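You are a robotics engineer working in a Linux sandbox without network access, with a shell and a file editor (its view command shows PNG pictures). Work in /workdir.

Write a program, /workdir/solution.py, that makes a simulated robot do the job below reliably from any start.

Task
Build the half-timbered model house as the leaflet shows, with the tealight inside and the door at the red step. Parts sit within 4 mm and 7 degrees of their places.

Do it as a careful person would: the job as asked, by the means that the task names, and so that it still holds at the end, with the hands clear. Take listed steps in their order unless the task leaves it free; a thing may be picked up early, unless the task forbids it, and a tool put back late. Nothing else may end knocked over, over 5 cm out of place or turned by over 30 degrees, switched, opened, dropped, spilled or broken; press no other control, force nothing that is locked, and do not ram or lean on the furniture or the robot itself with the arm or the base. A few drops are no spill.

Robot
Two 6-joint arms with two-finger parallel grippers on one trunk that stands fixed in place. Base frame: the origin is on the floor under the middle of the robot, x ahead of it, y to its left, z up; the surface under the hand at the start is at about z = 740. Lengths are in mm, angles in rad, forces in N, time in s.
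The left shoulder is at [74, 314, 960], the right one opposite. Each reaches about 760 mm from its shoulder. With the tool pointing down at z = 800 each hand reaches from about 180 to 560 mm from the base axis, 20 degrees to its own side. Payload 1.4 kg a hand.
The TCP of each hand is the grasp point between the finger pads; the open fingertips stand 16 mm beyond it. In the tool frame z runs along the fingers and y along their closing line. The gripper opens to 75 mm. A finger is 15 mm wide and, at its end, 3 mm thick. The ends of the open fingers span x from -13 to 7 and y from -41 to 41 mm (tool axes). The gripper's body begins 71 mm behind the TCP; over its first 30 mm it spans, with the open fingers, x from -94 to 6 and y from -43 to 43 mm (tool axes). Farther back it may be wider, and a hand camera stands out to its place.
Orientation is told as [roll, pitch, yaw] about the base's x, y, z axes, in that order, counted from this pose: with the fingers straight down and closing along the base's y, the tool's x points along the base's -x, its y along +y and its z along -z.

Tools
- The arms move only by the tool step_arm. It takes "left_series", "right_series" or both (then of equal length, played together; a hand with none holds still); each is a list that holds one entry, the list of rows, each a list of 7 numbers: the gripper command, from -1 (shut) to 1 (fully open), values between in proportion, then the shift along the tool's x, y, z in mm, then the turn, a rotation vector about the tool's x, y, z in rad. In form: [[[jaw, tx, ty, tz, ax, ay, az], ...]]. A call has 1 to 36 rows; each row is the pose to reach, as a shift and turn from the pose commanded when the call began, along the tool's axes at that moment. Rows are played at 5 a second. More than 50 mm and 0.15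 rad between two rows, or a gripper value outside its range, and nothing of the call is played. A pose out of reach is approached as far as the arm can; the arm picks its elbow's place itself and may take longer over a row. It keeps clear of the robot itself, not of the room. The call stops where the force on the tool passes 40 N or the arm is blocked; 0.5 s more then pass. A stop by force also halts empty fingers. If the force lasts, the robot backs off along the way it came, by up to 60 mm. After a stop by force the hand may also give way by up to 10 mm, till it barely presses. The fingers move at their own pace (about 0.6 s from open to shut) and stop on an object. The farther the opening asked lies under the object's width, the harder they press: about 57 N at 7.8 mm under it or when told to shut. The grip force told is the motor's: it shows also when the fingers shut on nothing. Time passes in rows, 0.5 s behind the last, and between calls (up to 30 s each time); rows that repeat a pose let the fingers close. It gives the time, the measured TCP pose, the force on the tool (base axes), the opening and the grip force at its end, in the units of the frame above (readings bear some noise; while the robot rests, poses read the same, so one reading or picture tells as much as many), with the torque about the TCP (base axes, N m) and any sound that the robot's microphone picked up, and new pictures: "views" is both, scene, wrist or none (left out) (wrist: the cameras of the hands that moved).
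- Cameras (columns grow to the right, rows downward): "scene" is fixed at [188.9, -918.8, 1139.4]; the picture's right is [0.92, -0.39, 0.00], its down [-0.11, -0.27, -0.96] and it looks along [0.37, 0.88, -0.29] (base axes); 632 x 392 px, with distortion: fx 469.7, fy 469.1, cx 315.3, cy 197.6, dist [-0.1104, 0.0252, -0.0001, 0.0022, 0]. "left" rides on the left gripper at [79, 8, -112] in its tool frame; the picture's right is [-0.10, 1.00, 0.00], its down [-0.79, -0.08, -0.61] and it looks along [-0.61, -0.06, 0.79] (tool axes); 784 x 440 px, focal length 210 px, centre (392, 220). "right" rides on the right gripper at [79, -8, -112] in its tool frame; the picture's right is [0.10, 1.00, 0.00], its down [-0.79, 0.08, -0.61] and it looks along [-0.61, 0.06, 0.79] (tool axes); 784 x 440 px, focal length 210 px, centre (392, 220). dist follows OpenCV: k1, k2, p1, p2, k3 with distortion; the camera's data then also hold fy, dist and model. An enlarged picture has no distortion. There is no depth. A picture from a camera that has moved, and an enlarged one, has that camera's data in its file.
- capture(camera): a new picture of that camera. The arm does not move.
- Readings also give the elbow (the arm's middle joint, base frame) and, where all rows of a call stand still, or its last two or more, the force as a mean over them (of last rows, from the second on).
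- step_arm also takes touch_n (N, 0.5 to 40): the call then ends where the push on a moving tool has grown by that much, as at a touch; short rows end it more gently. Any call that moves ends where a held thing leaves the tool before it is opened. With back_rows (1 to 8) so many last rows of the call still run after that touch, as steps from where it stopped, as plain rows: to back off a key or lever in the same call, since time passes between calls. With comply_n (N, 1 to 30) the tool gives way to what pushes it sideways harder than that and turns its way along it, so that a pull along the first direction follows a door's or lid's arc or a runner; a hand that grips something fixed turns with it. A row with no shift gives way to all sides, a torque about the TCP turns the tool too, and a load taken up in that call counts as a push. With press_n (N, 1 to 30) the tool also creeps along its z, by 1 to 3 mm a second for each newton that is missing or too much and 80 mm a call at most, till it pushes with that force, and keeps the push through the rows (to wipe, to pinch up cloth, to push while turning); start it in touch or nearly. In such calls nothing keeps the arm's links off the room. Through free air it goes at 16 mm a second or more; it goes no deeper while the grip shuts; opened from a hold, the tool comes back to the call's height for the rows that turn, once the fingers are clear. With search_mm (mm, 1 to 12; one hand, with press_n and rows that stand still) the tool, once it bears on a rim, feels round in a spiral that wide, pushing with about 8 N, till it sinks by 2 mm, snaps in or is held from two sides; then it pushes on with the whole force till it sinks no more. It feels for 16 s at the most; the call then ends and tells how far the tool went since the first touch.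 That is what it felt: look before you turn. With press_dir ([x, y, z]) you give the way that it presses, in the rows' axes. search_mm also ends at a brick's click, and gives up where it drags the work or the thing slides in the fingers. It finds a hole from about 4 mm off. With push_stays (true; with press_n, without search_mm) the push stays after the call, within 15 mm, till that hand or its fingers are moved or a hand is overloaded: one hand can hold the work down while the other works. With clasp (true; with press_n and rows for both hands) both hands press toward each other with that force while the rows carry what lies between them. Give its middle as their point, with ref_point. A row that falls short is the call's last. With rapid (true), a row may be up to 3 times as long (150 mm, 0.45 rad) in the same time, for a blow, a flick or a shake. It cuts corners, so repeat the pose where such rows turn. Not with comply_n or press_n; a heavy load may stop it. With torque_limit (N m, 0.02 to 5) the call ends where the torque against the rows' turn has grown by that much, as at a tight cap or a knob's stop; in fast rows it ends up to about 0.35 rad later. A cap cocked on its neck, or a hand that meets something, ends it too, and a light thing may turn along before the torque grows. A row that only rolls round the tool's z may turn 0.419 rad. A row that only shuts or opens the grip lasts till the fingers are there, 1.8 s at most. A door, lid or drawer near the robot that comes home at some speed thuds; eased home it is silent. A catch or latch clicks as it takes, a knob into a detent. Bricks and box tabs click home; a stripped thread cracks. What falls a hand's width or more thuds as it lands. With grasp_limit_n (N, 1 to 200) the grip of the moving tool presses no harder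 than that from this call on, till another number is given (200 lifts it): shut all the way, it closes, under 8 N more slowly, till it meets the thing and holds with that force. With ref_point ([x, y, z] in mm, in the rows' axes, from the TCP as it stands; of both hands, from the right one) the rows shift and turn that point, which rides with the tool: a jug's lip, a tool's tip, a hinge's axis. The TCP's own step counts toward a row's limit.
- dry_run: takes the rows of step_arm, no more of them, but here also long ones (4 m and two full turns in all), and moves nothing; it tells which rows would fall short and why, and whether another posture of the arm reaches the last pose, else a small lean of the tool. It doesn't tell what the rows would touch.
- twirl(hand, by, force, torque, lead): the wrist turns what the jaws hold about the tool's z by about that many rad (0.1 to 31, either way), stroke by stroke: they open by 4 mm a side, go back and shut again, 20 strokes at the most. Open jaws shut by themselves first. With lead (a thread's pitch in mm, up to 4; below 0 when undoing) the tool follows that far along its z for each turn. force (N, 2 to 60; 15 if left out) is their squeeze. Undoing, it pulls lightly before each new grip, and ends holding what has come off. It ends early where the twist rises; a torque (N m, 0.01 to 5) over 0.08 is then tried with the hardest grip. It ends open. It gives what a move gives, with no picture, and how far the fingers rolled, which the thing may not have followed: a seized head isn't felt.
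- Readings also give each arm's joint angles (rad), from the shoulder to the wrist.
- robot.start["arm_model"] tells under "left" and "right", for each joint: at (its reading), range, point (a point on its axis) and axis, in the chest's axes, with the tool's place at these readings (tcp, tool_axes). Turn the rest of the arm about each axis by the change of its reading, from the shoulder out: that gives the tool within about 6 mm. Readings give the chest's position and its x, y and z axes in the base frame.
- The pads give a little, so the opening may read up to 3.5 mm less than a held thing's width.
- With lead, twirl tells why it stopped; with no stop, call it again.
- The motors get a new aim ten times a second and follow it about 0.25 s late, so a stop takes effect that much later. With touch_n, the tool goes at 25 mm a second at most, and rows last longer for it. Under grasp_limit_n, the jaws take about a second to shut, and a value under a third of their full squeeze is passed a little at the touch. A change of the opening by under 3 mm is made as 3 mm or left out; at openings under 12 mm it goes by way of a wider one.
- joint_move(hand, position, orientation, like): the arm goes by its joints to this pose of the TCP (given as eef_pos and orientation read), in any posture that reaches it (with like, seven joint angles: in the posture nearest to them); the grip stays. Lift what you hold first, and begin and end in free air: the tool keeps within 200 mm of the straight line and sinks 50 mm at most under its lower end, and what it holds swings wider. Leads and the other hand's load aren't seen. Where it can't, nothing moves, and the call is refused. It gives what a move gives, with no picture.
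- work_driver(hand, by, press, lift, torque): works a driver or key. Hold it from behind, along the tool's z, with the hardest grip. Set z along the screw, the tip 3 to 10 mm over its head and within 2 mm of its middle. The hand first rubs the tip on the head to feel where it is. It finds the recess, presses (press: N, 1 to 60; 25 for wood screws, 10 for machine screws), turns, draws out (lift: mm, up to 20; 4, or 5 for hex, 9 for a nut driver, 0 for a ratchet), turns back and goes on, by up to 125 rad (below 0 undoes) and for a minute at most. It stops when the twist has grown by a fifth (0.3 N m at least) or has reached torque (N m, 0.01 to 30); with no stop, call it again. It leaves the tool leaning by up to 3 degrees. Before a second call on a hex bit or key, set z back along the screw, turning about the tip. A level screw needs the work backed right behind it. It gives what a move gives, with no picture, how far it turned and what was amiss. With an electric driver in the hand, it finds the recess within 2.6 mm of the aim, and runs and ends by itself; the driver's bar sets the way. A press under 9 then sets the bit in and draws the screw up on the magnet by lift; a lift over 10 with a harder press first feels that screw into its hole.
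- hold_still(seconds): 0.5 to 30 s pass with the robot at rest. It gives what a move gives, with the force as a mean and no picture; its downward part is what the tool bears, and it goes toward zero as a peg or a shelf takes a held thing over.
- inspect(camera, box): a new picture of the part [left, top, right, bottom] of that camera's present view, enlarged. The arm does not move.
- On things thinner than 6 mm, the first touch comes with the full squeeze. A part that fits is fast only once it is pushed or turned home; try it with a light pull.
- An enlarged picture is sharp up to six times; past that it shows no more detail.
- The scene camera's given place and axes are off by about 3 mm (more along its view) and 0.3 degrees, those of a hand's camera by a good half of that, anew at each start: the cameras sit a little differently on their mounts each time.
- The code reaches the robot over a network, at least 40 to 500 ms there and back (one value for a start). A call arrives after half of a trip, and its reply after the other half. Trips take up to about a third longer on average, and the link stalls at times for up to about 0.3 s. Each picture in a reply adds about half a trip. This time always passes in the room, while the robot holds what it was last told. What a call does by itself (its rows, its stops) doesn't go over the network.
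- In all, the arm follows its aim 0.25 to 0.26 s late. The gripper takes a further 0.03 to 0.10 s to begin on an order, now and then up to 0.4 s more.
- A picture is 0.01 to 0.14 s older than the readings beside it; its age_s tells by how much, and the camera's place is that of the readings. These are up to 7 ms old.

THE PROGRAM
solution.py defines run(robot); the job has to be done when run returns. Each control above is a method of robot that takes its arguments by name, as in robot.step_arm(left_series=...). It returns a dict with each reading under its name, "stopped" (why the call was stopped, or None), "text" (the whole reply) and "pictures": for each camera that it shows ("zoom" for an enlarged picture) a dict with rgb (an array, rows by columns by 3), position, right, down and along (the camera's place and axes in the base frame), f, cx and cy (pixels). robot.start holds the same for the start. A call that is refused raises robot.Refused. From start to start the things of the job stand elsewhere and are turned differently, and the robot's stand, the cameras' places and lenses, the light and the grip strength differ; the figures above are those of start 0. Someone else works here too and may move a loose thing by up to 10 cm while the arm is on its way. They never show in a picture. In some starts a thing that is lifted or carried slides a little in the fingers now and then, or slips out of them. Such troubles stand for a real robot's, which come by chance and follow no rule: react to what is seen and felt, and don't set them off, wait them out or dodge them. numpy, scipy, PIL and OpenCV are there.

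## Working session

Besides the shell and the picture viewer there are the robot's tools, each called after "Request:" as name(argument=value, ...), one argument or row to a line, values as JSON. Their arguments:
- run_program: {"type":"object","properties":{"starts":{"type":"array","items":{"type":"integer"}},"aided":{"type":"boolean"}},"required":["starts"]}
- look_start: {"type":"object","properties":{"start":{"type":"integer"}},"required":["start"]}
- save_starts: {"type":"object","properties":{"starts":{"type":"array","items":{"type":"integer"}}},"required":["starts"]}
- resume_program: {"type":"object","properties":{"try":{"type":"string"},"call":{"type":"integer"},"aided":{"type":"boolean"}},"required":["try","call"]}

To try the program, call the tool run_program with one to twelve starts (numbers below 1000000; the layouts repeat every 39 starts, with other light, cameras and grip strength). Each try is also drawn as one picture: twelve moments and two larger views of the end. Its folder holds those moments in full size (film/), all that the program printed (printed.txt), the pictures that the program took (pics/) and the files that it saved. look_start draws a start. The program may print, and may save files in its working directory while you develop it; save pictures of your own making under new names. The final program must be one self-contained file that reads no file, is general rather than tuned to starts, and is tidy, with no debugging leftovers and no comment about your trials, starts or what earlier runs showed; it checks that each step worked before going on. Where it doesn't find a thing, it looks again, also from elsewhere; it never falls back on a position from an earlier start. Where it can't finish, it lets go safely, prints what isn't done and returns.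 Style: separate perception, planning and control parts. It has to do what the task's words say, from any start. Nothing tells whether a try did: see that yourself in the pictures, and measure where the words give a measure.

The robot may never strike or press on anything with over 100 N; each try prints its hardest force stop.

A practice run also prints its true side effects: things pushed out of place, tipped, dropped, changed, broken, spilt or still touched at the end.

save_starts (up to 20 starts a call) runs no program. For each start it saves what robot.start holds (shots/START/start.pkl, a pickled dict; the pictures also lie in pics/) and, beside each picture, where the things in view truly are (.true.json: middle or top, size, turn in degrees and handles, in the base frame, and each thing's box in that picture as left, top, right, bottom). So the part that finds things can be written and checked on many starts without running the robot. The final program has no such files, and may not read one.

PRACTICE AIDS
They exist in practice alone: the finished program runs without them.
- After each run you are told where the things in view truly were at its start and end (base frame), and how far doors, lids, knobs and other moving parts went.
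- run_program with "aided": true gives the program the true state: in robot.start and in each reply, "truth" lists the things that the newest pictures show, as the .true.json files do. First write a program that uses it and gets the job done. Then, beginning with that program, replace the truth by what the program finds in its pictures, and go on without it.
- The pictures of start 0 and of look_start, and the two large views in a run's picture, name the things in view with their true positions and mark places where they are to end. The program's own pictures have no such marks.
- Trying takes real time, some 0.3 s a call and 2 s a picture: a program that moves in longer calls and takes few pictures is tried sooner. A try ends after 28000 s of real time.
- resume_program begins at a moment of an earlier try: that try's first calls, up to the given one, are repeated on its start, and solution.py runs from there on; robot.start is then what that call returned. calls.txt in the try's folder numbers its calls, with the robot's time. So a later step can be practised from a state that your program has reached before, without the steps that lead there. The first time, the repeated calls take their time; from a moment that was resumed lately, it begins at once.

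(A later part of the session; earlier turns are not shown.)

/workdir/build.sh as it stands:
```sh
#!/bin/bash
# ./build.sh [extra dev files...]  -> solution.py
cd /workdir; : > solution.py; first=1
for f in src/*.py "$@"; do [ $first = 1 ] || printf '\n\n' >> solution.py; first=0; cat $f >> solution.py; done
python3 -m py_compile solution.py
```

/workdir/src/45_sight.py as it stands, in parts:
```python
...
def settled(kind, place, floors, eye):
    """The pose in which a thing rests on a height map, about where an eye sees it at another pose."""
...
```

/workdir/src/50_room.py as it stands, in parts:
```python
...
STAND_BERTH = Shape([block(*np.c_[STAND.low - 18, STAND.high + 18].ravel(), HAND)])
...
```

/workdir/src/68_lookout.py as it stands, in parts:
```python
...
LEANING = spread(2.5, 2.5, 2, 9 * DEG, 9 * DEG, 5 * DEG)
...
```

```bash
cd /workdir && ls && wc -l src/*.py && cat dev/all.sh
```

```text
__pycache__
build.sh
cache
dev
mock
mont.py
pics
runs
shots
solution.py
src
start0
v
    17 src/00_head.py
   268 src/10_geometry.py
   258 src/20_parts.py
    99 src/25_arm.py
   217 src/30_vision.py
   156 src/35_search.py
   226 src/40_world.py
   209 src/45_sight.py
    70 src/47_ground.py
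   171 src/50_room.py
   433 src/55_plan.py
   280 src/56_shove.py
   124 src/57_site.py
   183 src/60_control.py
    81 src/65_crew.py
   203 src/68_lookout.py
   234 src/70_skills.py
   126 src/80_job.py
  3355 total
#!/bin/bash
# dev/all.sh N...: planning dry runs, only the notable items
cd /workdir; a=(); b=(); i=0; for s in "$@"; do ((i++%2)) && b+=($s) || a+=($s); done
(python3 dev/plan.py ${a[@]} - > /tmp/pa.txt 2>&1 & python3 dev/plan.py ${b[@]} - > /tmp/pb.txt 2>&1; wait)
cat /tmp/pa.txt /tmp/pb.txt | sort -n | sed -E 's/ [a-z]{2}[LR][0-3]( |$)/ /g;s/ [a-z]{2}[LR][0-3]( |$)/ /g;s/ [a-z]{2}[LR][0-3]( |$)/ /g;s/ [0-9.]+s \|/ |/' | cut -c1-220
```

```bash
cd /workdir
time timeout 570 dev/all.sh $(seq 0 18)
```

```text
0: (399,57,151)->(344,89,171) l | plL1 gaR1 riR5 13s
1: (468,72,-84)->(348,51,-11) llrll | plL1 gaR2 24s
2: (449,59,-30)->(396,93,-13) l | plL1 gaR9~45 riL7~45 ro>L1 13s
3: (419,6,-83)->(341,47,-74) lr | plL1 gaR2 ro>R1 ro>R1 ro-s ro>L1 19s
4: (456,-27,-85)->(320,72,-94) rrl | rake(0,24s)r plL1 brL1~3 gaR8~45 riL4 45s
5: (356,12,72)->(328,-4,178) llllrrlr | plL1 gaR1 39s
6: (436,16,-95)->(301,36,-90) ll | teL4 plL1 gaR8~45 ro>L2 16s
7: (437,-89,26)->(335,-98,1) rrl | plL1 gaR3~15 19s
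8: (378,-23,15)->(342,-19,3) ll | plL1 gaR0 18s
9: (432,125,-8)->(359,113,-1) l | plL1 gaR8~45 riL4~15 13s
10: (463,-90,-94)->(356,-80,-13) rrlrr | plL1 gaR1 ro-s ro-s 37s
11: (373,-45,107)->(314,71,99) rrll | plL1 gaR1 ri>R5 ro>R1 22s
12: (347,1,-107)->(329,-32,-103) l | plL1 gaR1 ro>L1 ro>R1 14s
13: (356,4,-160)->(354,-16,-170) l | plL1 gaR5~15 11s
14: (475,-27,-94)->(330,35,-14) llrrlr | plL1 gaR7~45 28s
15: (469,18,-90)->(383,24,-16) [ti][ri]llrrll | plL1 gaR1 38s
16: (377,-117,-164)->(334,-90,176) rr | plL1 gaR3 riR7~45 ro>L3 15s
17: (427,-4,99)->(370,-29,175) lrrl | plL1 gaR8~45 riR4 21s
18: (471,110,-89)->(348,158,-51) [ri]lll | plL1 gaR1 ro-s ro-s 25s
real	3m44.073s
user	7m4.276s
sys	0m2.029s
```

```bash
cd /workdir && time timeout 570 dev/all.sh $(seq 19 38)
```

```text
19: (315,-31,18)->(343,-45,-1) lr | plL1 gaR1 15s
20: (500,-78,-91)->(352,108,-66) rrrrl | plL1 brL1~3 brL3~3 ro>L2 ro>R1 30s
21: (264,91,-98)->(264,91,-98)  | plL1 gaR5~30 ga>R0 ro>L5~15 12s
22: (371,-99,-34)->(335,-75,-17) lrr | plL1 gaR5~30 ro>R2 ro-s ro>L4~15 21s
23: (464,5,-92)->(343,-5,-9) [ri]llrrlr | plL1 gaR1 32s
24: (406,153,177)->(329,104,179) ll | plL1 gaR1 ro-s ro>L2 14s
25: (438,-8,-177)->(353,8,167) rl | plL1 gaR1 ri>R4 12s
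26: (509,-25,-92)->(315,66,-74) [ti][ri]rrll | te-s rake(0,47s)rrr plL1 brL1~3 brL2~3 ro>R1 ro-s ro-s ro>L2 93s
27: (376,51,158)->(347,66,168) l | plL1 ga-s ro-s ro>L2 12s
28: (491,8,-96)->(337,52,-72) [ri]rlr | plL1 gaR3~15 ro>R1 ro-s 20s
29: (317,76,-94)->(327,69,-82) ll | plL1 gaR2 ro>R1 ro>L1 13s
30: (382,-65,164)->(341,-46,166) r | plL1 gaR1 riR4~15 ro>L5~15 10s
31: (461,-16,0)->(388,5,-10) r | rake(0,7s)rr plL1 gaR1 riR5~30 ro>L1 18s
32: (574,-96,-88)->(329,-62,-91) [ti]rrrrl | rake(-20,5s)rrr teR4 plL1 gaR6~30 riR7~45 ro-s ro>R2 ro-s ro>L2 33s
33: (493,11,-96)->(333,-2,-10) [ga][ri]llrl | plL1 gaR0 ro-s ro-s 28s
34: (308,-5,152)->(336,-24,-172) lll | plL1 gaR1 14s
35: (431,27,-17)->(359,25,-6) l | plL1 gaR4~15 ro-s ro>L2 ch-s 11s
36: (409,-52,172)->(339,-40,172) rr | plL1 gaR0 11s
37: (467,76,169)->(381,71,176) [ri]l | plL1 gaR1 ro-s ro>L2 15s
38: (420,106,-107)->(412,87,-155) ll | plL1 gaR5~15 ga>R0 riL7~45 13s
real	4m18.574s
user	7m2.700s
sys	0m1.955s
```

```bash
cd /workdir && rm -rf /tmp/src_027 && cp -r src /tmp/src_027 && ./build.sh dev/hook.py && python3 -c "import ast;ast.parse(open('solution.py').read())" && df -h /workdir /tmp | tail -n 2
```

```text
/dev/vda        252G   23G   60G  28% /
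/dev/vda        252G   23G   60G  28% /
```

Request:
run_program(
  starts=[195,196,197,201,202,204,206,209,211,212,216,218],
)

```text
start 195: the program ran to its end; ended at 1146 s after 621 calls; force stops 0; side effects: none; picture: runs/027_start195/film.png
truly, at the start (base frame, mm): house plinth middle [392.0, 59.0, 754.0], turned 152.0 degrees; electric tealight middle [650.0, 225.0, 756.0], turned -153.0 degrees; corner post middle [348.0, 504.0, 803.0], turned 2.0 degrees; corner post middle [400.0, 505.0, 803.0], turned -88.0 degrees; corner post middle [452.0, 507.0, 803.0], turned 2.0 degrees; corner post middle [350.0, 452.0, 803.0], turned -88.0 degrees; wall post middle [402.0, 453.0, 797.0], turned 2.0 degrees; wall post middle [454.0, 455.0, 797.0], turned -88.0 degrees; door panel middle [422.0, 366.0, 783.0], turned -100.0 degrees; window panel middle [404.0, 260.0, 783.0], turned -100.0 degrees; plaster panel middle [468.0, 359.0, 783.0], turned -100.0 degrees; plaster panel middle [450.0, 252.0, 783.0], turned -100.0 degrees; brick panel middle [513.0, 351.0, 783.0], turned -100.0 degrees; brick panel middle [495.0, 245.0, 783.0], turned -100.0 degrees; timber frame middle [444.0, -175.0, 747.0], turned -105.0 degrees; house gable middle [415.0, -346.0, 777.0], turned 125.0 degrees
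truly, at the end (base frame, mm): house plinth middle [345.0, 68.0, 754.0], turned 170.0 degrees; corner post middle [263.0, 37.0, 810.0], turned -11.0 degrees; corner post middle [411.0, 10.0, 810.0], turned 80.0 degrees; corner post middle [427.0, 99.0, 810.0], turned 170.0 degrees; corner post middle [279.0, 126.0, 810.0], turned -100.0 degrees; wall post middle [353.0, 113.0, 804.0], turned -10.0 degrees; wall post middle [337.0, 24.0, 804.0], turned 169.0 degrees; door panel middle [391.0, 106.0, 803.0], turned 170.0 degrees; window panel middle [316.0, 119.0, 803.0], turned 169.0 degrees; plaster panel middle [374.0, 17.0, 803.0], turned 169.0 degrees; plaster panel middle [301.0, 30.0, 803.0], turned 170.0 degrees; brick panel middle [271.0, 81.0, 803.0], turned -100.0 degrees; timber frame middle [345.0, 68.0, 849.0], turned -10.0 degrees; house gable middle [420.0, 55.0, 894.0], turned 170.0 degrees; house gable middle [271.0, 81.0, 894.0], turned -10.0 degrees; ridge beam middle [346.0, 68.0, 936.0], turned -10.0 degrees
built 20 t 1146 pics 222 cpu 164 1146s The house is built.

start 196: the program ran to its end; ended at 1219 s after 687 calls; force stops 0; side effects: none; picture: runs/027_start196/film.png
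truly, at the start (base frame, mm): house plinth middle [468.0, 72.0, 754.0], turned -84.0 degrees; electric tealight middle [673.0, 76.0, 756.0], turned -119.0 degrees; corner post middle [361.0, 526.0, 803.0], turned -1.0 degrees; corner post middle [413.0, 525.0, 803.0], turned -91.0 degrees; corner post middle [465.0, 525.0, 803.0], turned -1.0 degrees; corner post middle [360.0, 474.0, 803.0], turned -91.0 degrees; wall post middle [412.0, 473.0, 797.0], turned -1.0 degrees; wall post middle [464.0, 473.0, 797.0], turned -91.0 degrees; door panel middle [373.0, 369.0, 783.0], turned -96.0 degrees; window panel middle [363.0, 262.0, 783.0], turned -96.0 degrees; plaster panel middle [419.0, 365.0, 783.0], turned -96.0 degrees; plaster panel middle [408.0, 257.0, 783.0], turned -96.0 degrees; brick panel middle [465.0, 360.0, 783.0], turned -96.0 degrees; brick panel middle [454.0, 253.0, 783.0], turned -96.0 degrees; timber frame middle [268.0, -121.0, 747.0], turned -6.0 degrees; house gable middle [387.0, -313.0, 777.0], turned 90.0 degrees
truly, at the end (base frame, mm): house plinth middle [355.0, 87.0, 754.0], turned -6.0 degrees; corner post middle [276.0, 51.0, 810.0], turned -6.0 degrees; corner post middle [425.0, 33.0, 810.0], turned 83.0 degrees; corner post middle [435.0, 123.0, 810.0], turned 174.0 degrees; corner post middle [285.0, 140.0, 810.0], turned -96.0 degrees; wall post middle [350.0, 42.0, 804.0], turned -7.0 degrees; wall post middle [360.0, 131.0, 804.0], turned 173.0 degrees; door panel middle [314.0, 46.0, 803.0], turned 173.0 degrees; window panel middle [388.0, 38.0, 803.0], turned -7.0 degrees; plaster panel middle [323.0, 135.0, 803.0], turned 174.0 degrees; plaster panel middle [398.0, 127.0, 803.0], turned -6.0 degrees; brick panel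 middle [430.0, 78.0, 803.0], turned 83.0 degrees; brick panel middle [281.0, 95.0, 803.0], turned -96.0 degrees; timber frame middle [355.0, 86.0, 849.0], turned -6.0 degrees; house gable middle [431.0, 78.0, 894.0], turned 173.0 degrees; house gable middle [281.0, 95.0, 894.0], turned 174.0 degrees
built 20 t 1219 pics 222 cpu 176 1219s The house is built.

start 197: the program ran to its end; ended at 1654 s after 778 calls; force stops 0; side effects: none; picture: runs/027_start197/film.png
truly, at the start (base frame, mm): house plinth middle [451.0, 59.0, 754.0], turned -31.0 degrees; electric tealight middle [651.0, 208.0, 756.0], turned -125.0 degrees; corner post middle [443.0, 518.0, 803.0], turned -3.0 degrees; corner post middle [495.0, 515.0, 803.0], turned -93.0 degrees; corner post middle [547.0, 513.0, 803.0], turned -3.0 degrees; corner post middle [440.0, 466.0, 803.0], turned -93.0 degrees; wall post middle [492.0, 463.0, 797.0], turned -3.0 degrees; wall post middle [544.0, 461.0, 797.0], turned -93.0 degrees; door panel middle [455.0, 362.0, 783.0], turned -86.0 degrees; window panel middle [462.0, 254.0, 783.0], turned -86.0 degrees; plaster panel middle [501.0, 365.0, 783.0], turned -86.0 degrees; plaster panel middle [508.0, 257.0, 783.0], turned -86.0 degrees; brick panel middle [547.0, 368.0, 783.0], turned -86.0 degrees; brick panel middle [554.0, 260.0, 783.0], turned -86.0 degrees; timber frame middle [477.0, -200.0, 747.0], turned -126.0 degrees; house gable middle [435.0, -397.0, 777.0], turned -106.0 degrees
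truly, at the end (base frame, mm): house plinth middle [395.0, 82.0, 754.0], turned -14.0 degrees; corner post middle [479.0, 107.0, 810.0], turned 166.0 degrees; corner post middle [456.0, 20.0, 810.0], turned 76.0 degrees; corner post middle [311.0, 57.0, 810.0], turned -14.0 degrees; corner post middle [333.0, 145.0, 810.0], turned -104.0 degrees; wall post middle [406.0, 126.0, 804.0], turned 166.0 degrees; wall post middle [384.0, 39.0, 804.0], turned 164.0 degrees; door panel middle [347.0, 49.0, 803.0], turned 166.0 degrees; window panel middle [420.0, 29.0, 803.0], turned -14.0 degrees; plaster panel middle [370.0, 135.0, 803.0], turned 166.0 degrees; plaster panel middle [442.0, 117.0, 803.0], turned -14.0 degrees; brick panel middle [322.0, 102.0, 803.0], turned 75.0 degrees; timber frame middle [395.0, 82.0, 849.0], turned -14.0 degrees; house gable middle [468.0, 63.0, 894.0], turned -15.0 degrees; house gable middle [323.0, 101.0, 894.0], turned -15.0 degrees; ridge beam middle [394.0, 82.0, 936.0], turned 165.0 degrees
built 20 t 1654 pics 266 cpu 196 1262s gable has shifted in the fingers. | 1319s left arm can't reach that far. | 1508s roof half isn't where it was. | 1654s The house is built.

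start 201: the program ran to its end; ended at 1234 s after 718 calls; force stops 0; side effects: none; picture: runs/027_start201/film.png
truly, at the start (base frame, mm): house plinth middle [436.0, 19.0, 754.0], turned -95.0 degrees; electric tealight middle [681.0, 3.0, 756.0], turned -149.0 degrees; corner post middle [323.0, 472.0, 803.0], turned -4.0 degrees; corner post middle [374.0, 469.0, 803.0], turned -94.0 degrees; corner post middle [426.0, 465.0, 803.0], turned -4.0 degrees; corner post middle [319.0, 421.0, 803.0], turned -94.0 degrees; wall post middle [371.0, 417.0, 797.0], turned -4.0 degrees; wall post middle [422.0, 413.0, 797.0], turned -94.0 degrees; door panel middle [430.0, 317.0, 783.0], turned -88.0 degrees; window panel middle [434.0, 209.0, 783.0], turned -88.0 degrees; plaster panel middle [476.0, 319.0, 783.0], turned -88.0 degrees; plaster panel middle [480.0, 211.0, 783.0], turned -88.0 degrees; brick panel middle [522.0, 321.0, 783.0], turned -88.0 degrees; brick panel middle [526.0, 213.0, 783.0], turned -88.0 degrees; timber frame middle [306.0, -185.0, 747.0], turned 8.0 degrees; house gable middle [358.0, -366.0, 777.0], turned 25.0 degrees
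truly, at the end (base frame, mm): house plinth middle [322.0, 92.0, 754.0], turned -78.0 degrees; electric tealight middle [322.0, 92.0, 780.0], turned -104.0 degrees; corner post middle [294.0, 9.0, 810.0], turned 12.0 degrees; corner post middle [262.0, 156.0, 810.0], turned -77.0 degrees; corner post middle [351.0, 174.0, 810.0], turned -168.0 degrees; corner post middle [382.0, 28.0, 810.0], turned 102.0 degrees; wall post middle [366.0, 101.0, 804.0], turned -78.0 degrees; wall post middle [278.0, 82.0, 804.0], turned -78.0 degrees; door panel middle [270.0, 119.0, 803.0], turned -79.0 degrees; window panel middle [286.0, 46.0, 803.0], turned -77.0 degrees; plaster panel middle [374.0, 65.0, 803.0], turned -78.0 degrees; brick panel middle [338.0, 19.0, 803.0], turned -168.0 degrees; brick panel middle [307.0, 165.0, 803.0], turned 11.0 degrees; timber frame middle [322.0, 92.0, 849.0], turned -78.0 degrees; house gable middle [307.0, 166.0, 894.0], turned 102.0 degrees; house gable middle [338.0, 19.0, 894.0], turned 102.0 degrees
built 20 t 1234 pics 238 cpu 185 1234s The house is built.

start 202: the program ran to its end; ended at 1367 s after 677 calls; force stops 0; side effects: none; picture: runs/027_start202/film.png
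truly, at the start (base frame, mm): house plinth middle [436.0, -87.0, 754.0], turned 26.0 degrees; electric tealight middle [668.0, -28.0, 756.0], turned 111.0 degrees; corner post middle [348.0, 378.0, 803.0], turned -9.0 degrees; corner post middle [400.0, 370.0, 803.0], turned -99.0 degrees; corner post middle [451.0, 362.0, 803.0], turned -9.0 degrees; corner post middle [340.0, 327.0, 803.0], turned -99.0 degrees; wall post middle [391.0, 319.0, 797.0], turned -9.0 degrees; wall post middle [442.0, 310.0, 797.0], turned -99.0 degrees; door panel middle [465.0, 202.0, 783.0], turned -93.0 degrees; window panel middle [459.0, 94.0, 783.0], turned -93.0 degrees; plaster panel middle [511.0, 199.0, 783.0], turned -93.0 degrees; plaster panel middle [505.0, 92.0, 783.0], turned -93.0 degrees; brick panel middle [557.0, 197.0, 783.0], turned -93.0 degrees; brick panel middle [551.0, 89.0, 783.0], turned -93.0 degrees; timber frame middle [317.0, -319.0, 747.0], turned 60.0 degrees; house gable middle [619.0, -368.0, 777.0], turned 9.0 degrees
truly, at the end (base frame, mm): house plinth middle [393.0, -70.0, 754.0], turned 1.0 degrees; corner post middle [467.0, -23.0, 810.0], turned -178.0 degrees; corner post middle [469.0, -113.0, 810.0], turned 91.0 degrees; corner post middle [319.0, -117.0, 810.0], turned 1.0 degrees; corner post middle [317.0, -27.0, 810.0], turned -88.0 degrees; wall post middle [392.0, -25.0, 804.0], turned 1.0 degrees; wall post middle [394.0, -115.0, 804.0], turned -179.0 degrees; door panel middle [356.0, -116.0, 803.0], turned 1.0 degrees; window panel middle [432.0, -114.0, 803.0], turned -178.0 degrees; plaster panel middle [355.0, -26.0, 803.0], turned 1.0 degrees; plaster panel middle [429.0, -25.0, 803.0], turned 2.0 degrees; brick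 panel middle [318.0, -72.0, 803.0], turned -89.0 degrees; brick panel middle [468.0, -68.0, 803.0], turned -88.0 degrees; timber frame middle [393.0, -71.0, 849.0], turned -178.0 degrees; house gable middle [318.0, -72.0, 894.0], turned -179.0 degrees; house gable middle [468.0, -68.0, 894.0], turned -179.0 degrees
built 20 t 1366 pics 211 cpu 171 1145s right arm can't reach that far. | 1366s The house is built.

start 204: the program ran to its end; ended at 1268 s after 674 calls; force stops 0; side effects: none; picture: runs/027_start204/film.png
truly, at the start (base frame, mm): house plinth middle [431.0, 122.0, 754.0], turned -8.0 degrees; electric tealight middle [663.0, 247.0, 756.0], turned 86.0 degrees; corner post middle [399.0, 570.0, 803.0], turned -14.0 degrees; corner post middle [449.0, 558.0, 803.0], turned -104.0 degrees; corner post middle [500.0, 545.0, 803.0], turned -14.0 degrees; corner post middle [386.0, 520.0, 803.0], turned -104.0 degrees; wall post middle [437.0, 507.0, 797.0], turned -14.0 degrees; wall post middle [487.0, 495.0, 797.0], turned -104.0 degrees; door panel middle [441.0, 394.0, 783.0], turned -85.0 degrees; window panel middle [450.0, 286.0, 783.0], turned -85.0 degrees; plaster panel middle [487.0, 398.0, 783.0], turned -85.0 degrees; plaster panel middle [496.0, 290.0, 783.0], turned -85.0 degrees; brick panel middle [533.0, 402.0, 783.0], turned -85.0 degrees; brick panel middle [542.0, 294.0, 783.0], turned -85.0 degrees; timber frame middle [444.0, -172.0, 747.0], turned -81.0 degrees; house gable middle [731.0, -113.0, 777.0], turned -2.0 degrees
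truly, at the end (base frame, mm): house plinth middle [377.0, 102.0, 754.0], turned -6.0 degrees; corner post middle [298.0, 66.0, 810.0], turned -7.0 degrees; corner post middle [457.0, 138.0, 810.0], turned 174.0 degrees; corner post middle [308.0, 155.0, 810.0], turned -96.0 degrees; corner post middle [447.0, 48.0, 810.0], turned 84.0 degrees; wall post middle [373.0, 57.0, 804.0], turned 172.0 degrees; wall post middle [383.0, 146.0, 804.0], turned 173.0 degrees; door panel middle [335.0, 62.0, 803.0], turned 173.0 degrees; window panel middle [409.0, 53.0, 803.0], turned -7.0 degrees; plaster panel middle [346.0, 150.0, 803.0], turned 173.0 degrees; plaster panel middle [420.0, 142.0, 803.0], turned -7.0 degrees; brick panel middle [303.0, 110.0, 803.0], turned 83.0 degrees; timber frame middle [378.0, 101.0, 849.0], turned -7.0 degrees; house gable middle [304.0, 111.0, 894.0], turned -6.0 degrees; house gable middle [453.0, 93.0, 894.0], turned 174.0 degrees; ridge beam middle [378.0, 102.0, 936.0], turned 173.0 degrees
built 20 t 1268 pics 228 cpu 178 965s left arm can't reach that far. | 969s ridge beam stands elsewhere now. | 1161s roof half isn't where it was. | 1268s The house is built.

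start 206: the program ran to its end; ended at 1199 s after 713 calls; force stops 0; side effects: none; picture: runs/027_start206/film.png
truly, at the start (base frame, mm): house plinth middle [371.0, -45.0, 754.0], turned 108.0 degrees; electric tealight middle [519.0, 39.0, 756.0], turned 5.0 degrees; corner post middle [394.0, 406.0, 803.0], turned 14.0 degrees; corner post middle [445.0, 418.0, 803.0], turned -76.0 degrees; corner post middle [495.0, 431.0, 803.0], turned 14.0 degrees; corner post middle [407.0, 355.0, 803.0], turned -76.0 degrees; wall post middle [457.0, 368.0, 797.0], turned 14.0 degrees; wall post middle [508.0, 380.0, 797.0], turned -76.0 degrees; door panel middle [449.0, 260.0, 783.0], turned -88.0 degrees; window panel middle [452.0, 152.0, 783.0], turned -88.0 degrees; plaster panel middle [495.0, 262.0, 783.0], turned -88.0 degrees; plaster panel middle [498.0, 154.0, 783.0], turned -88.0 degrees; brick panel middle [541.0, 263.0, 783.0], turned -88.0 degrees; brick panel middle [544.0, 155.0, 783.0], turned -88.0 degrees; timber frame middle [505.0, -270.0, 747.0], turned -90.0 degrees; house gable middle [360.0, -335.0, 777.0], turned -139.0 degrees
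truly, at the end (base frame, mm): house plinth middle [327.0, 77.0, 754.0], turned 113.0 degrees; electric tealight middle [328.0, 77.0, 780.0], turned -23.0 degrees; corner post middle [398.0, 26.0, 810.0], turned 113.0 degrees; corner post middle [339.0, 164.0, 810.0], turned -157.0 degrees; corner post middle [316.0, -9.0, 810.0], turned 23.0 degrees; corner post middle [256.0, 129.0, 810.0], turned -67.0 degrees; wall post middle [368.0, 95.0, 804.0], turned 114.0 degrees; wall post middle [285.0, 60.0, 804.0], turned 114.0 degrees; door panel middle [383.0, 61.0, 803.0], turned -66.0 degrees; window panel middle [353.0, 130.0, 803.0], turned -68.0 degrees; plaster panel middle [270.0, 94.0, 803.0], turned -67.0 degrees; plaster panel middle [301.0, 26.0, 803.0], turned -67.0 degrees; brick panel middle [298.0, 147.0, 803.0], turned 23.0 degrees; brick panel middle [358.0, 8.0, 803.0], turned 23.0 degrees; timber frame middle [327.0, 78.0, 849.0], turned -67.0 degrees; house gable middle [357.0, 9.0, 894.0], turned -67.0 degrees
built 20 t 1199 pics 244 cpu 194 1030s roof half stands 4.3 mm and 2 degrees off. | 1199s The house is built.

start 209: the program ran to its end; ended at 1315 s after 702 calls; force stops 0; side effects: none; picture: runs/027_start209/film.png
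truly, at the start (base frame, mm): house plinth middle [478.0, -26.0, 754.0], turned -94.0 degrees; electric tealight middle [618.0, 56.0, 756.0], turned -164.0 degrees; corner post middle [316.0, 426.0, 803.0], turned 18.0 degrees; corner post middle [365.0, 442.0, 803.0], turned -72.0 degrees; corner post middle [415.0, 459.0, 803.0], turned 18.0 degrees; corner post middle [332.0, 377.0, 803.0], turned -72.0 degrees; wall post middle [382.0, 393.0, 797.0], turned 18.0 degrees; wall post middle [431.0, 410.0, 797.0], turned -72.0 degrees; door panel middle [457.0, 265.0, 783.0], turned -91.0 degrees; window panel middle [455.0, 157.0, 783.0], turned -91.0 degrees; plaster panel middle [503.0, 264.0, 783.0], turned -91.0 degrees; plaster panel middle [501.0, 156.0, 783.0], turned -91.0 degrees; brick panel middle [549.0, 263.0, 783.0], turned -91.0 degrees; brick panel middle [547.0, 155.0, 783.0], turned -91.0 degrees; timber frame middle [289.0, -180.0, 747.0], turned -89.0 degrees; house gable middle [396.0, -410.0, 777.0], turned 121.0 degrees
truly, at the end (base frame, mm): house plinth middle [339.0, -32.0, 754.0], turned -101.0 degrees; electric tealight middle [339.0, -33.0, 780.0], turned 127.0 degrees; corner post middle [398.0, 32.0, 810.0], turned 169.0 degrees; corner post middle [368.0, -115.0, 810.0], turned 79.0 degrees; corner post middle [280.0, -97.0, 810.0], turned -12.0 degrees; corner post middle [310.0, 50.0, 810.0], turned -101.0 degrees; wall post middle [295.0, -23.0, 804.0], turned 78.0 degrees; wall post middle [383.0, -41.0, 804.0], turned -101.0 degrees; door panel middle [302.0, 14.0, 803.0], turned -102.0 degrees; window panel middle [288.0, -61.0, 803.0], turned -101.0 degrees; plaster panel middle [376.0, -78.0, 803.0], turned -101.0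 degrees; brick panel middle [354.0, 41.0, 803.0], turned -12.0 degrees; brick panel middle [324.0, -106.0, 803.0], turned -11.0 degrees; timber frame middle [339.0, -33.0, 849.0], turned -102.0 degrees; house gable middle [323.0, -106.0, 894.0], turned 78.0 degrees; house gable middle [355.0, 42.0, 894.0], turned -102.0 degrees
built 20 t 1315 pics 228 cpu 183 1315s The house is built.

start 211: the program ran to its end; ended at 1266 s after 763 calls; force stops 0; side effects: none; picture: runs/027_start211/film.png
truly, at the start (base frame, mm): house plinth middle [379.0, -117.0, 754.0], turned -164.0 degrees; electric tealight middle [590.0, -27.0, 756.0], turned 16.0 degrees; corner post middle [315.0, 381.0, 803.0], turned -4.0 degrees; corner post middle [367.0, 377.0, 803.0], turned -94.0 degrees; corner post middle [419.0, 373.0, 803.0], turned -4.0 degrees; corner post middle [311.0, 329.0, 803.0], turned -94.0 degrees; wall post middle [363.0, 325.0, 797.0], turned -4.0 degrees; wall post middle [415.0, 321.0, 797.0], turned -94.0 degrees; door panel middle [445.0, 195.0, 783.0], turned -91.0 degrees; window panel middle [443.0, 87.0, 783.0], turned -91.0 degrees; plaster panel middle [491.0, 194.0, 783.0], turned -91.0 degrees; plaster panel middle [489.0, 86.0, 783.0], turned -91.0 degrees; brick panel middle [537.0, 194.0, 783.0], turned -91.0 degrees; brick panel middle [535.0, 86.0, 783.0], turned -91.0 degrees; timber frame middle [311.0, -338.0, 747.0], turned 15.0 degrees; house gable middle [358.0, -457.0, 777.0], turned -87.0 degrees
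truly, at the end (base frame, mm): house plinth middle [364.0, -71.0, 754.0], turned 179.0 degrees; electric tealight middle [364.0, -70.0, 780.0], turned 21.0 degrees; corner post middle [439.0, -27.0, 810.0], turned 179.0 degrees; corner post middle [438.0, -117.0, 810.0], turned 89.0 degrees; corner post middle [288.0, -115.0, 810.0], turned -1.0 degrees; corner post middle [289.0, -25.0, 810.0], turned -91.0 degrees; wall post middle [364.0, -26.0, 804.0], turned -1.0 degrees; wall post middle [363.0, -116.0, 804.0], turned 179.0 degrees; door panel middle [401.0, -27.0, 803.0], turned 0.0 degrees; window panel middle [326.0, -26.0, 803.0], turned -1.0 degrees; plaster panel middle [325.0, -116.0, 803.0], turned 0.0 degrees; plaster panel middle [400.0, -117.0, 803.0], turned 180.0 degrees; brick panel middle [289.0, -70.0, 803.0], turned -91.0 degrees; brick panel middle [439.0, -71.0, 803.0], turned -91.0 degrees; timber frame middle [363.0, -71.0, 849.0], turned 179.0 degrees; house gable middle [289.0, -70.0, 894.0], turned -1.0 degrees
built 20 t 1266 pics 270 cpu 199 950s right arm can't reach that far. | 1090s roof half stands 3.8 mm and 1 degrees off. | 1155s roof half stands elsewhere now. | 1266s The house is built.

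start 212: the program ran to its end; ended at 1132 s after 664 calls; force stops 0; side effects: none; picture: runs/027_start212/film.png
truly, at the start (base frame, mm): house plinth middle [423.0, -5.0, 754.0], turned 99.0 degrees; electric tealight middle [618.0, 141.0, 756.0], turned -159.0 degrees; corner post middle [309.0, 435.0, 803.0], turned 36.0 degrees; corner post middle [351.0, 465.0, 803.0], turned -54.0 degrees; corner post middle [394.0, 495.0, 803.0], turned 36.0 degrees; corner post middle [339.0, 393.0, 803.0], turned -54.0 degrees; wall post middle [381.0, 423.0, 797.0], turned 36.0 degrees; wall post middle [424.0, 453.0, 797.0], turned -54.0 degrees; door panel middle [423.0, 296.0, 783.0], turned -90.0 degrees; window panel middle [422.0, 188.0, 783.0], turned -90.0 degrees; plaster panel middle [469.0, 296.0, 783.0], turned -90.0 degrees; plaster panel middle [468.0, 188.0, 783.0], turned -90.0 degrees; brick panel middle [515.0, 295.0, 783.0], turned -90.0 degrees; brick panel middle [514.0, 187.0, 783.0], turned -90.0 degrees; timber frame middle [372.0, -288.0, 747.0], turned 32.0 degrees; house gable middle [595.0, -403.0, 777.0], turned -65.0 degrees
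truly, at the end (base frame, mm): house plinth middle [379.0, -45.0, 754.0], turned 170.0 degrees; corner post middle [446.0, -102.0, 810.0], turned 80.0 degrees; corner post middle [461.0, -13.0, 810.0], turned 172.0 degrees; corner post middle [298.0, -77.0, 810.0], turned -10.0 degrees; corner post middle [312.0, 12.0, 810.0], turned -100.0 degrees; wall post middle [372.0, -89.0, 804.0], turned -9.0 degrees; wall post middle [386.0, -1.0, 804.0], turned 170.0 degrees; door panel middle [423.0, -7.0, 803.0], turned -9.0 degrees; window panel middle [349.0, 5.0, 803.0], turned -10.0 degrees; plaster panel middle [334.0, -83.0, 803.0], turned -9.0 degrees; plaster panel middle [409.0, -95.0, 803.0], turned -9.0 degrees; brick panel middle [305.0, -33.0, 803.0], turned 81.0 degrees; brick panel middle [454.0, -58.0, 803.0], turned -100.0 degrees; timber frame middle [379.0, -45.0, 849.0], turned 171.0 degrees; house gable middle [305.0, -33.0, 894.0], turned -10.0 degrees; house gable middle [454.0, -57.0, 894.0], turned 170.0 degrees
built 20 t 1132 pics 214 cpu 167 1132s The house is built.

start 216: the program ran to its end; ended at 1100 s after 576 calls; force stops 0; side effects: none; picture: runs/027_start216/film.png
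truly, at the start (base frame, mm): house plinth middle [260.0, 88.0, 754.0], turned -99.0 degrees; electric tealight middle [661.0, 159.0, 756.0], turned -66.0 degrees; corner post middle [322.0, 521.0, 803.0], turned -24.0 degrees; corner post middle [370.0, 500.0, 803.0], turned -114.0 degrees; corner post middle [417.0, 479.0, 803.0], turned -24.0 degrees; corner post middle [301.0, 473.0, 803.0], turned -114.0 degrees; wall post middle [349.0, 452.0, 797.0], turned -24.0 degrees; wall post middle [397.0, 431.0, 797.0], turned -114.0 degrees; door panel middle [402.0, 313.0, 783.0], turned -89.0 degrees; window panel middle [404.0, 206.0, 783.0], turned -89.0 degrees; plaster panel middle [448.0, 314.0, 783.0], turned -89.0 degrees; plaster panel middle [450.0, 206.0, 783.0], turned -89.0 degrees; brick panel middle [494.0, 315.0, 783.0], turned -89.0 degrees; brick panel middle [496.0, 207.0, 783.0], turned -89.0 degrees; timber frame middle [344.0, -152.0, 747.0], turned -113.0 degrees; house gable middle [379.0, -324.0, 777.0], turned -116.0 degrees
truly, at the end (base frame, mm): house plinth middle [260.0, 88.0, 754.0], turned -99.0 degrees; corner post middle [226.0, 169.0, 810.0], turned -98.0 degrees; corner post middle [316.0, 155.0, 810.0], turned 171.0 degrees; corner post middle [204.0, 20.0, 810.0], turned -9.0 degrees; corner post middle [293.0, 7.0, 810.0], turned 82.0 degrees; wall post middle [215.0, 94.0, 804.0], turned -98.0 degrees; door panel middle [221.0, 131.0, 803.0], turned 82.0 degrees; window panel middle [209.0, 57.0, 803.0], turned -99.0 degrees; plaster panel middle [309.0, 117.0, 803.0], turned 81.0 degrees; plaster panel middle [299.0, 43.0, 803.0], turned -99.0 degrees; brick panel middle [271.0, 162.0, 803.0], turned 171.0 degrees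; brick panel middle [248.0, 13.0, 803.0], turned -9.0 degrees; timber frame middle [259.0, 87.0, 849.0], turned 82.0 degrees; house gable middle [271.0, 162.0, 894.0], turned -98.0 degrees; house gable middle [249.0, 14.0, 894.0], turned 82.0 degrees; ridge beam middle [261.0, 88.0, 936.0], turned 81.0 degrees
built 20 t 1100 pics 197 cpu 150 1100s The house is built.

start 218: the program ran to its end; ended at 1509 s after 816 calls; force stops 0; side effects: none; picture: runs/027_start218/film.png
truly, at the start (base frame, mm): house plinth middle [462.0, 6.0, 754.0], turned -93.0 degrees; electric tealight middle [647.0, 63.0, 756.0], turned -61.0 degrees; corner post middle [356.0, 453.0, 803.0], turned 14.0 degrees; corner post middle [407.0, 466.0, 803.0], turned -76.0 degrees; corner post middle [457.0, 479.0, 803.0], turned 14.0 degrees; corner post middle [369.0, 403.0, 803.0], turned -76.0 degrees; wall post middle [419.0, 416.0, 797.0], turned 14.0 degrees; wall post middle [470.0, 428.0, 797.0], turned -76.0 degrees; door panel middle [442.0, 307.0, 783.0], turned -98.0 degrees; window panel middle [427.0, 200.0, 783.0], turned -98.0 degrees; plaster panel middle [487.0, 301.0, 783.0], turned -98.0 degrees; plaster panel middle [473.0, 194.0, 783.0], turned -98.0 degrees; brick panel middle [533.0, 295.0, 783.0], turned -98.0 degrees; brick panel middle [518.0, 188.0, 783.0], turned -98.0 degrees; timber frame middle [413.0, -254.0, 747.0], turned -77.0 degrees; house gable middle [627.0, -421.0, 777.0], turned 62.0 degrees
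truly, at the end (base frame, mm): house plinth middle [350.0, -3.0, 754.0], turned -175.0 degrees; electric tealight middle [351.0, -3.0, 780.0], turned -102.0 degrees; corner post middle [279.0, -55.0, 810.0], turned 5.0 degrees; corner post middle [429.0, -42.0, 810.0], turned 95.0 degrees; corner post middle [271.0, 36.0, 810.0], turned -85.0 degrees; corner post middle [421.0, 48.0, 810.0], turned -173.0 degrees; wall post middle [346.0, 42.0, 804.0], turned -175.0 degrees; wall post middle [354.0, -48.0, 804.0], turned -175.0 degrees; door panel middle [383.0, 44.0, 803.0], turned -176.0 degrees; window panel middle [309.0, 38.0, 803.0], turned 5.0 degrees; plaster panel middle [316.0, -51.0, 803.0], turned -175.0 degrees; plaster panel middle [391.0, -45.0, 803.0], turned 4.0 degrees; brick panel middle [276.0, -10.0, 803.0], turned -85.0 degrees; timber frame middle [350.0, -3.0, 849.0], turned 5.0 degrees; house gable middle [426.0, 3.0, 894.0], turned -175.0 degrees; house gable middle [276.0, -10.0, 894.0], turned 5.0 degrees
built 20 t 1509 pics 268 cpu 206 977s brick panel stands 10.7 mm and 4 degrees off. | 1509s The house is built.
```

```bash
cd /workdir
cat dev/ends.py; ls runs/027_start195 runs/027_start195/film; python3 dev/ends.py 027
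```

```text
import cv2,glob,sys,numpy as np
run=sys.argv[1]; ims=[]
for d in [f'/workdir/runs/{run}_start{s}' for s in sys.argv[2:]] or sorted(glob.glob(f'/workdir/runs/{run}_start*')):
    im=cv2.imread(d+'/film.png')[600:1000]; im=cv2.resize(im,None,fx=.75,fy=.75,interpolation=cv2.INTER_AREA); cv2.putText(im,d.split('start')[1],(5,290),0,1,(0,255,255),2); ims.append(im)
if len(ims)%2: ims.append(0*ims[0])
cv2.imwrite('/workdir/v/m.png',np.vstack([np.hstack(ims[k:k+2]) for k in range(0,len(ims),2)]))
runs/027_start195:
calls.pkl
calls.txt
film
film.png
pics
printed.txt
snap
solution.py
state
trace.txt
world.pkl

runs/027_start195/film:
00_0s.png
01_47s.png
02_91s.png
03_134s.png
04_189s.png
05_263s.png
06_369s.png
07_519s.png
08_715s.png
09_838s.png
10_985s.png
11_1146s.png
```

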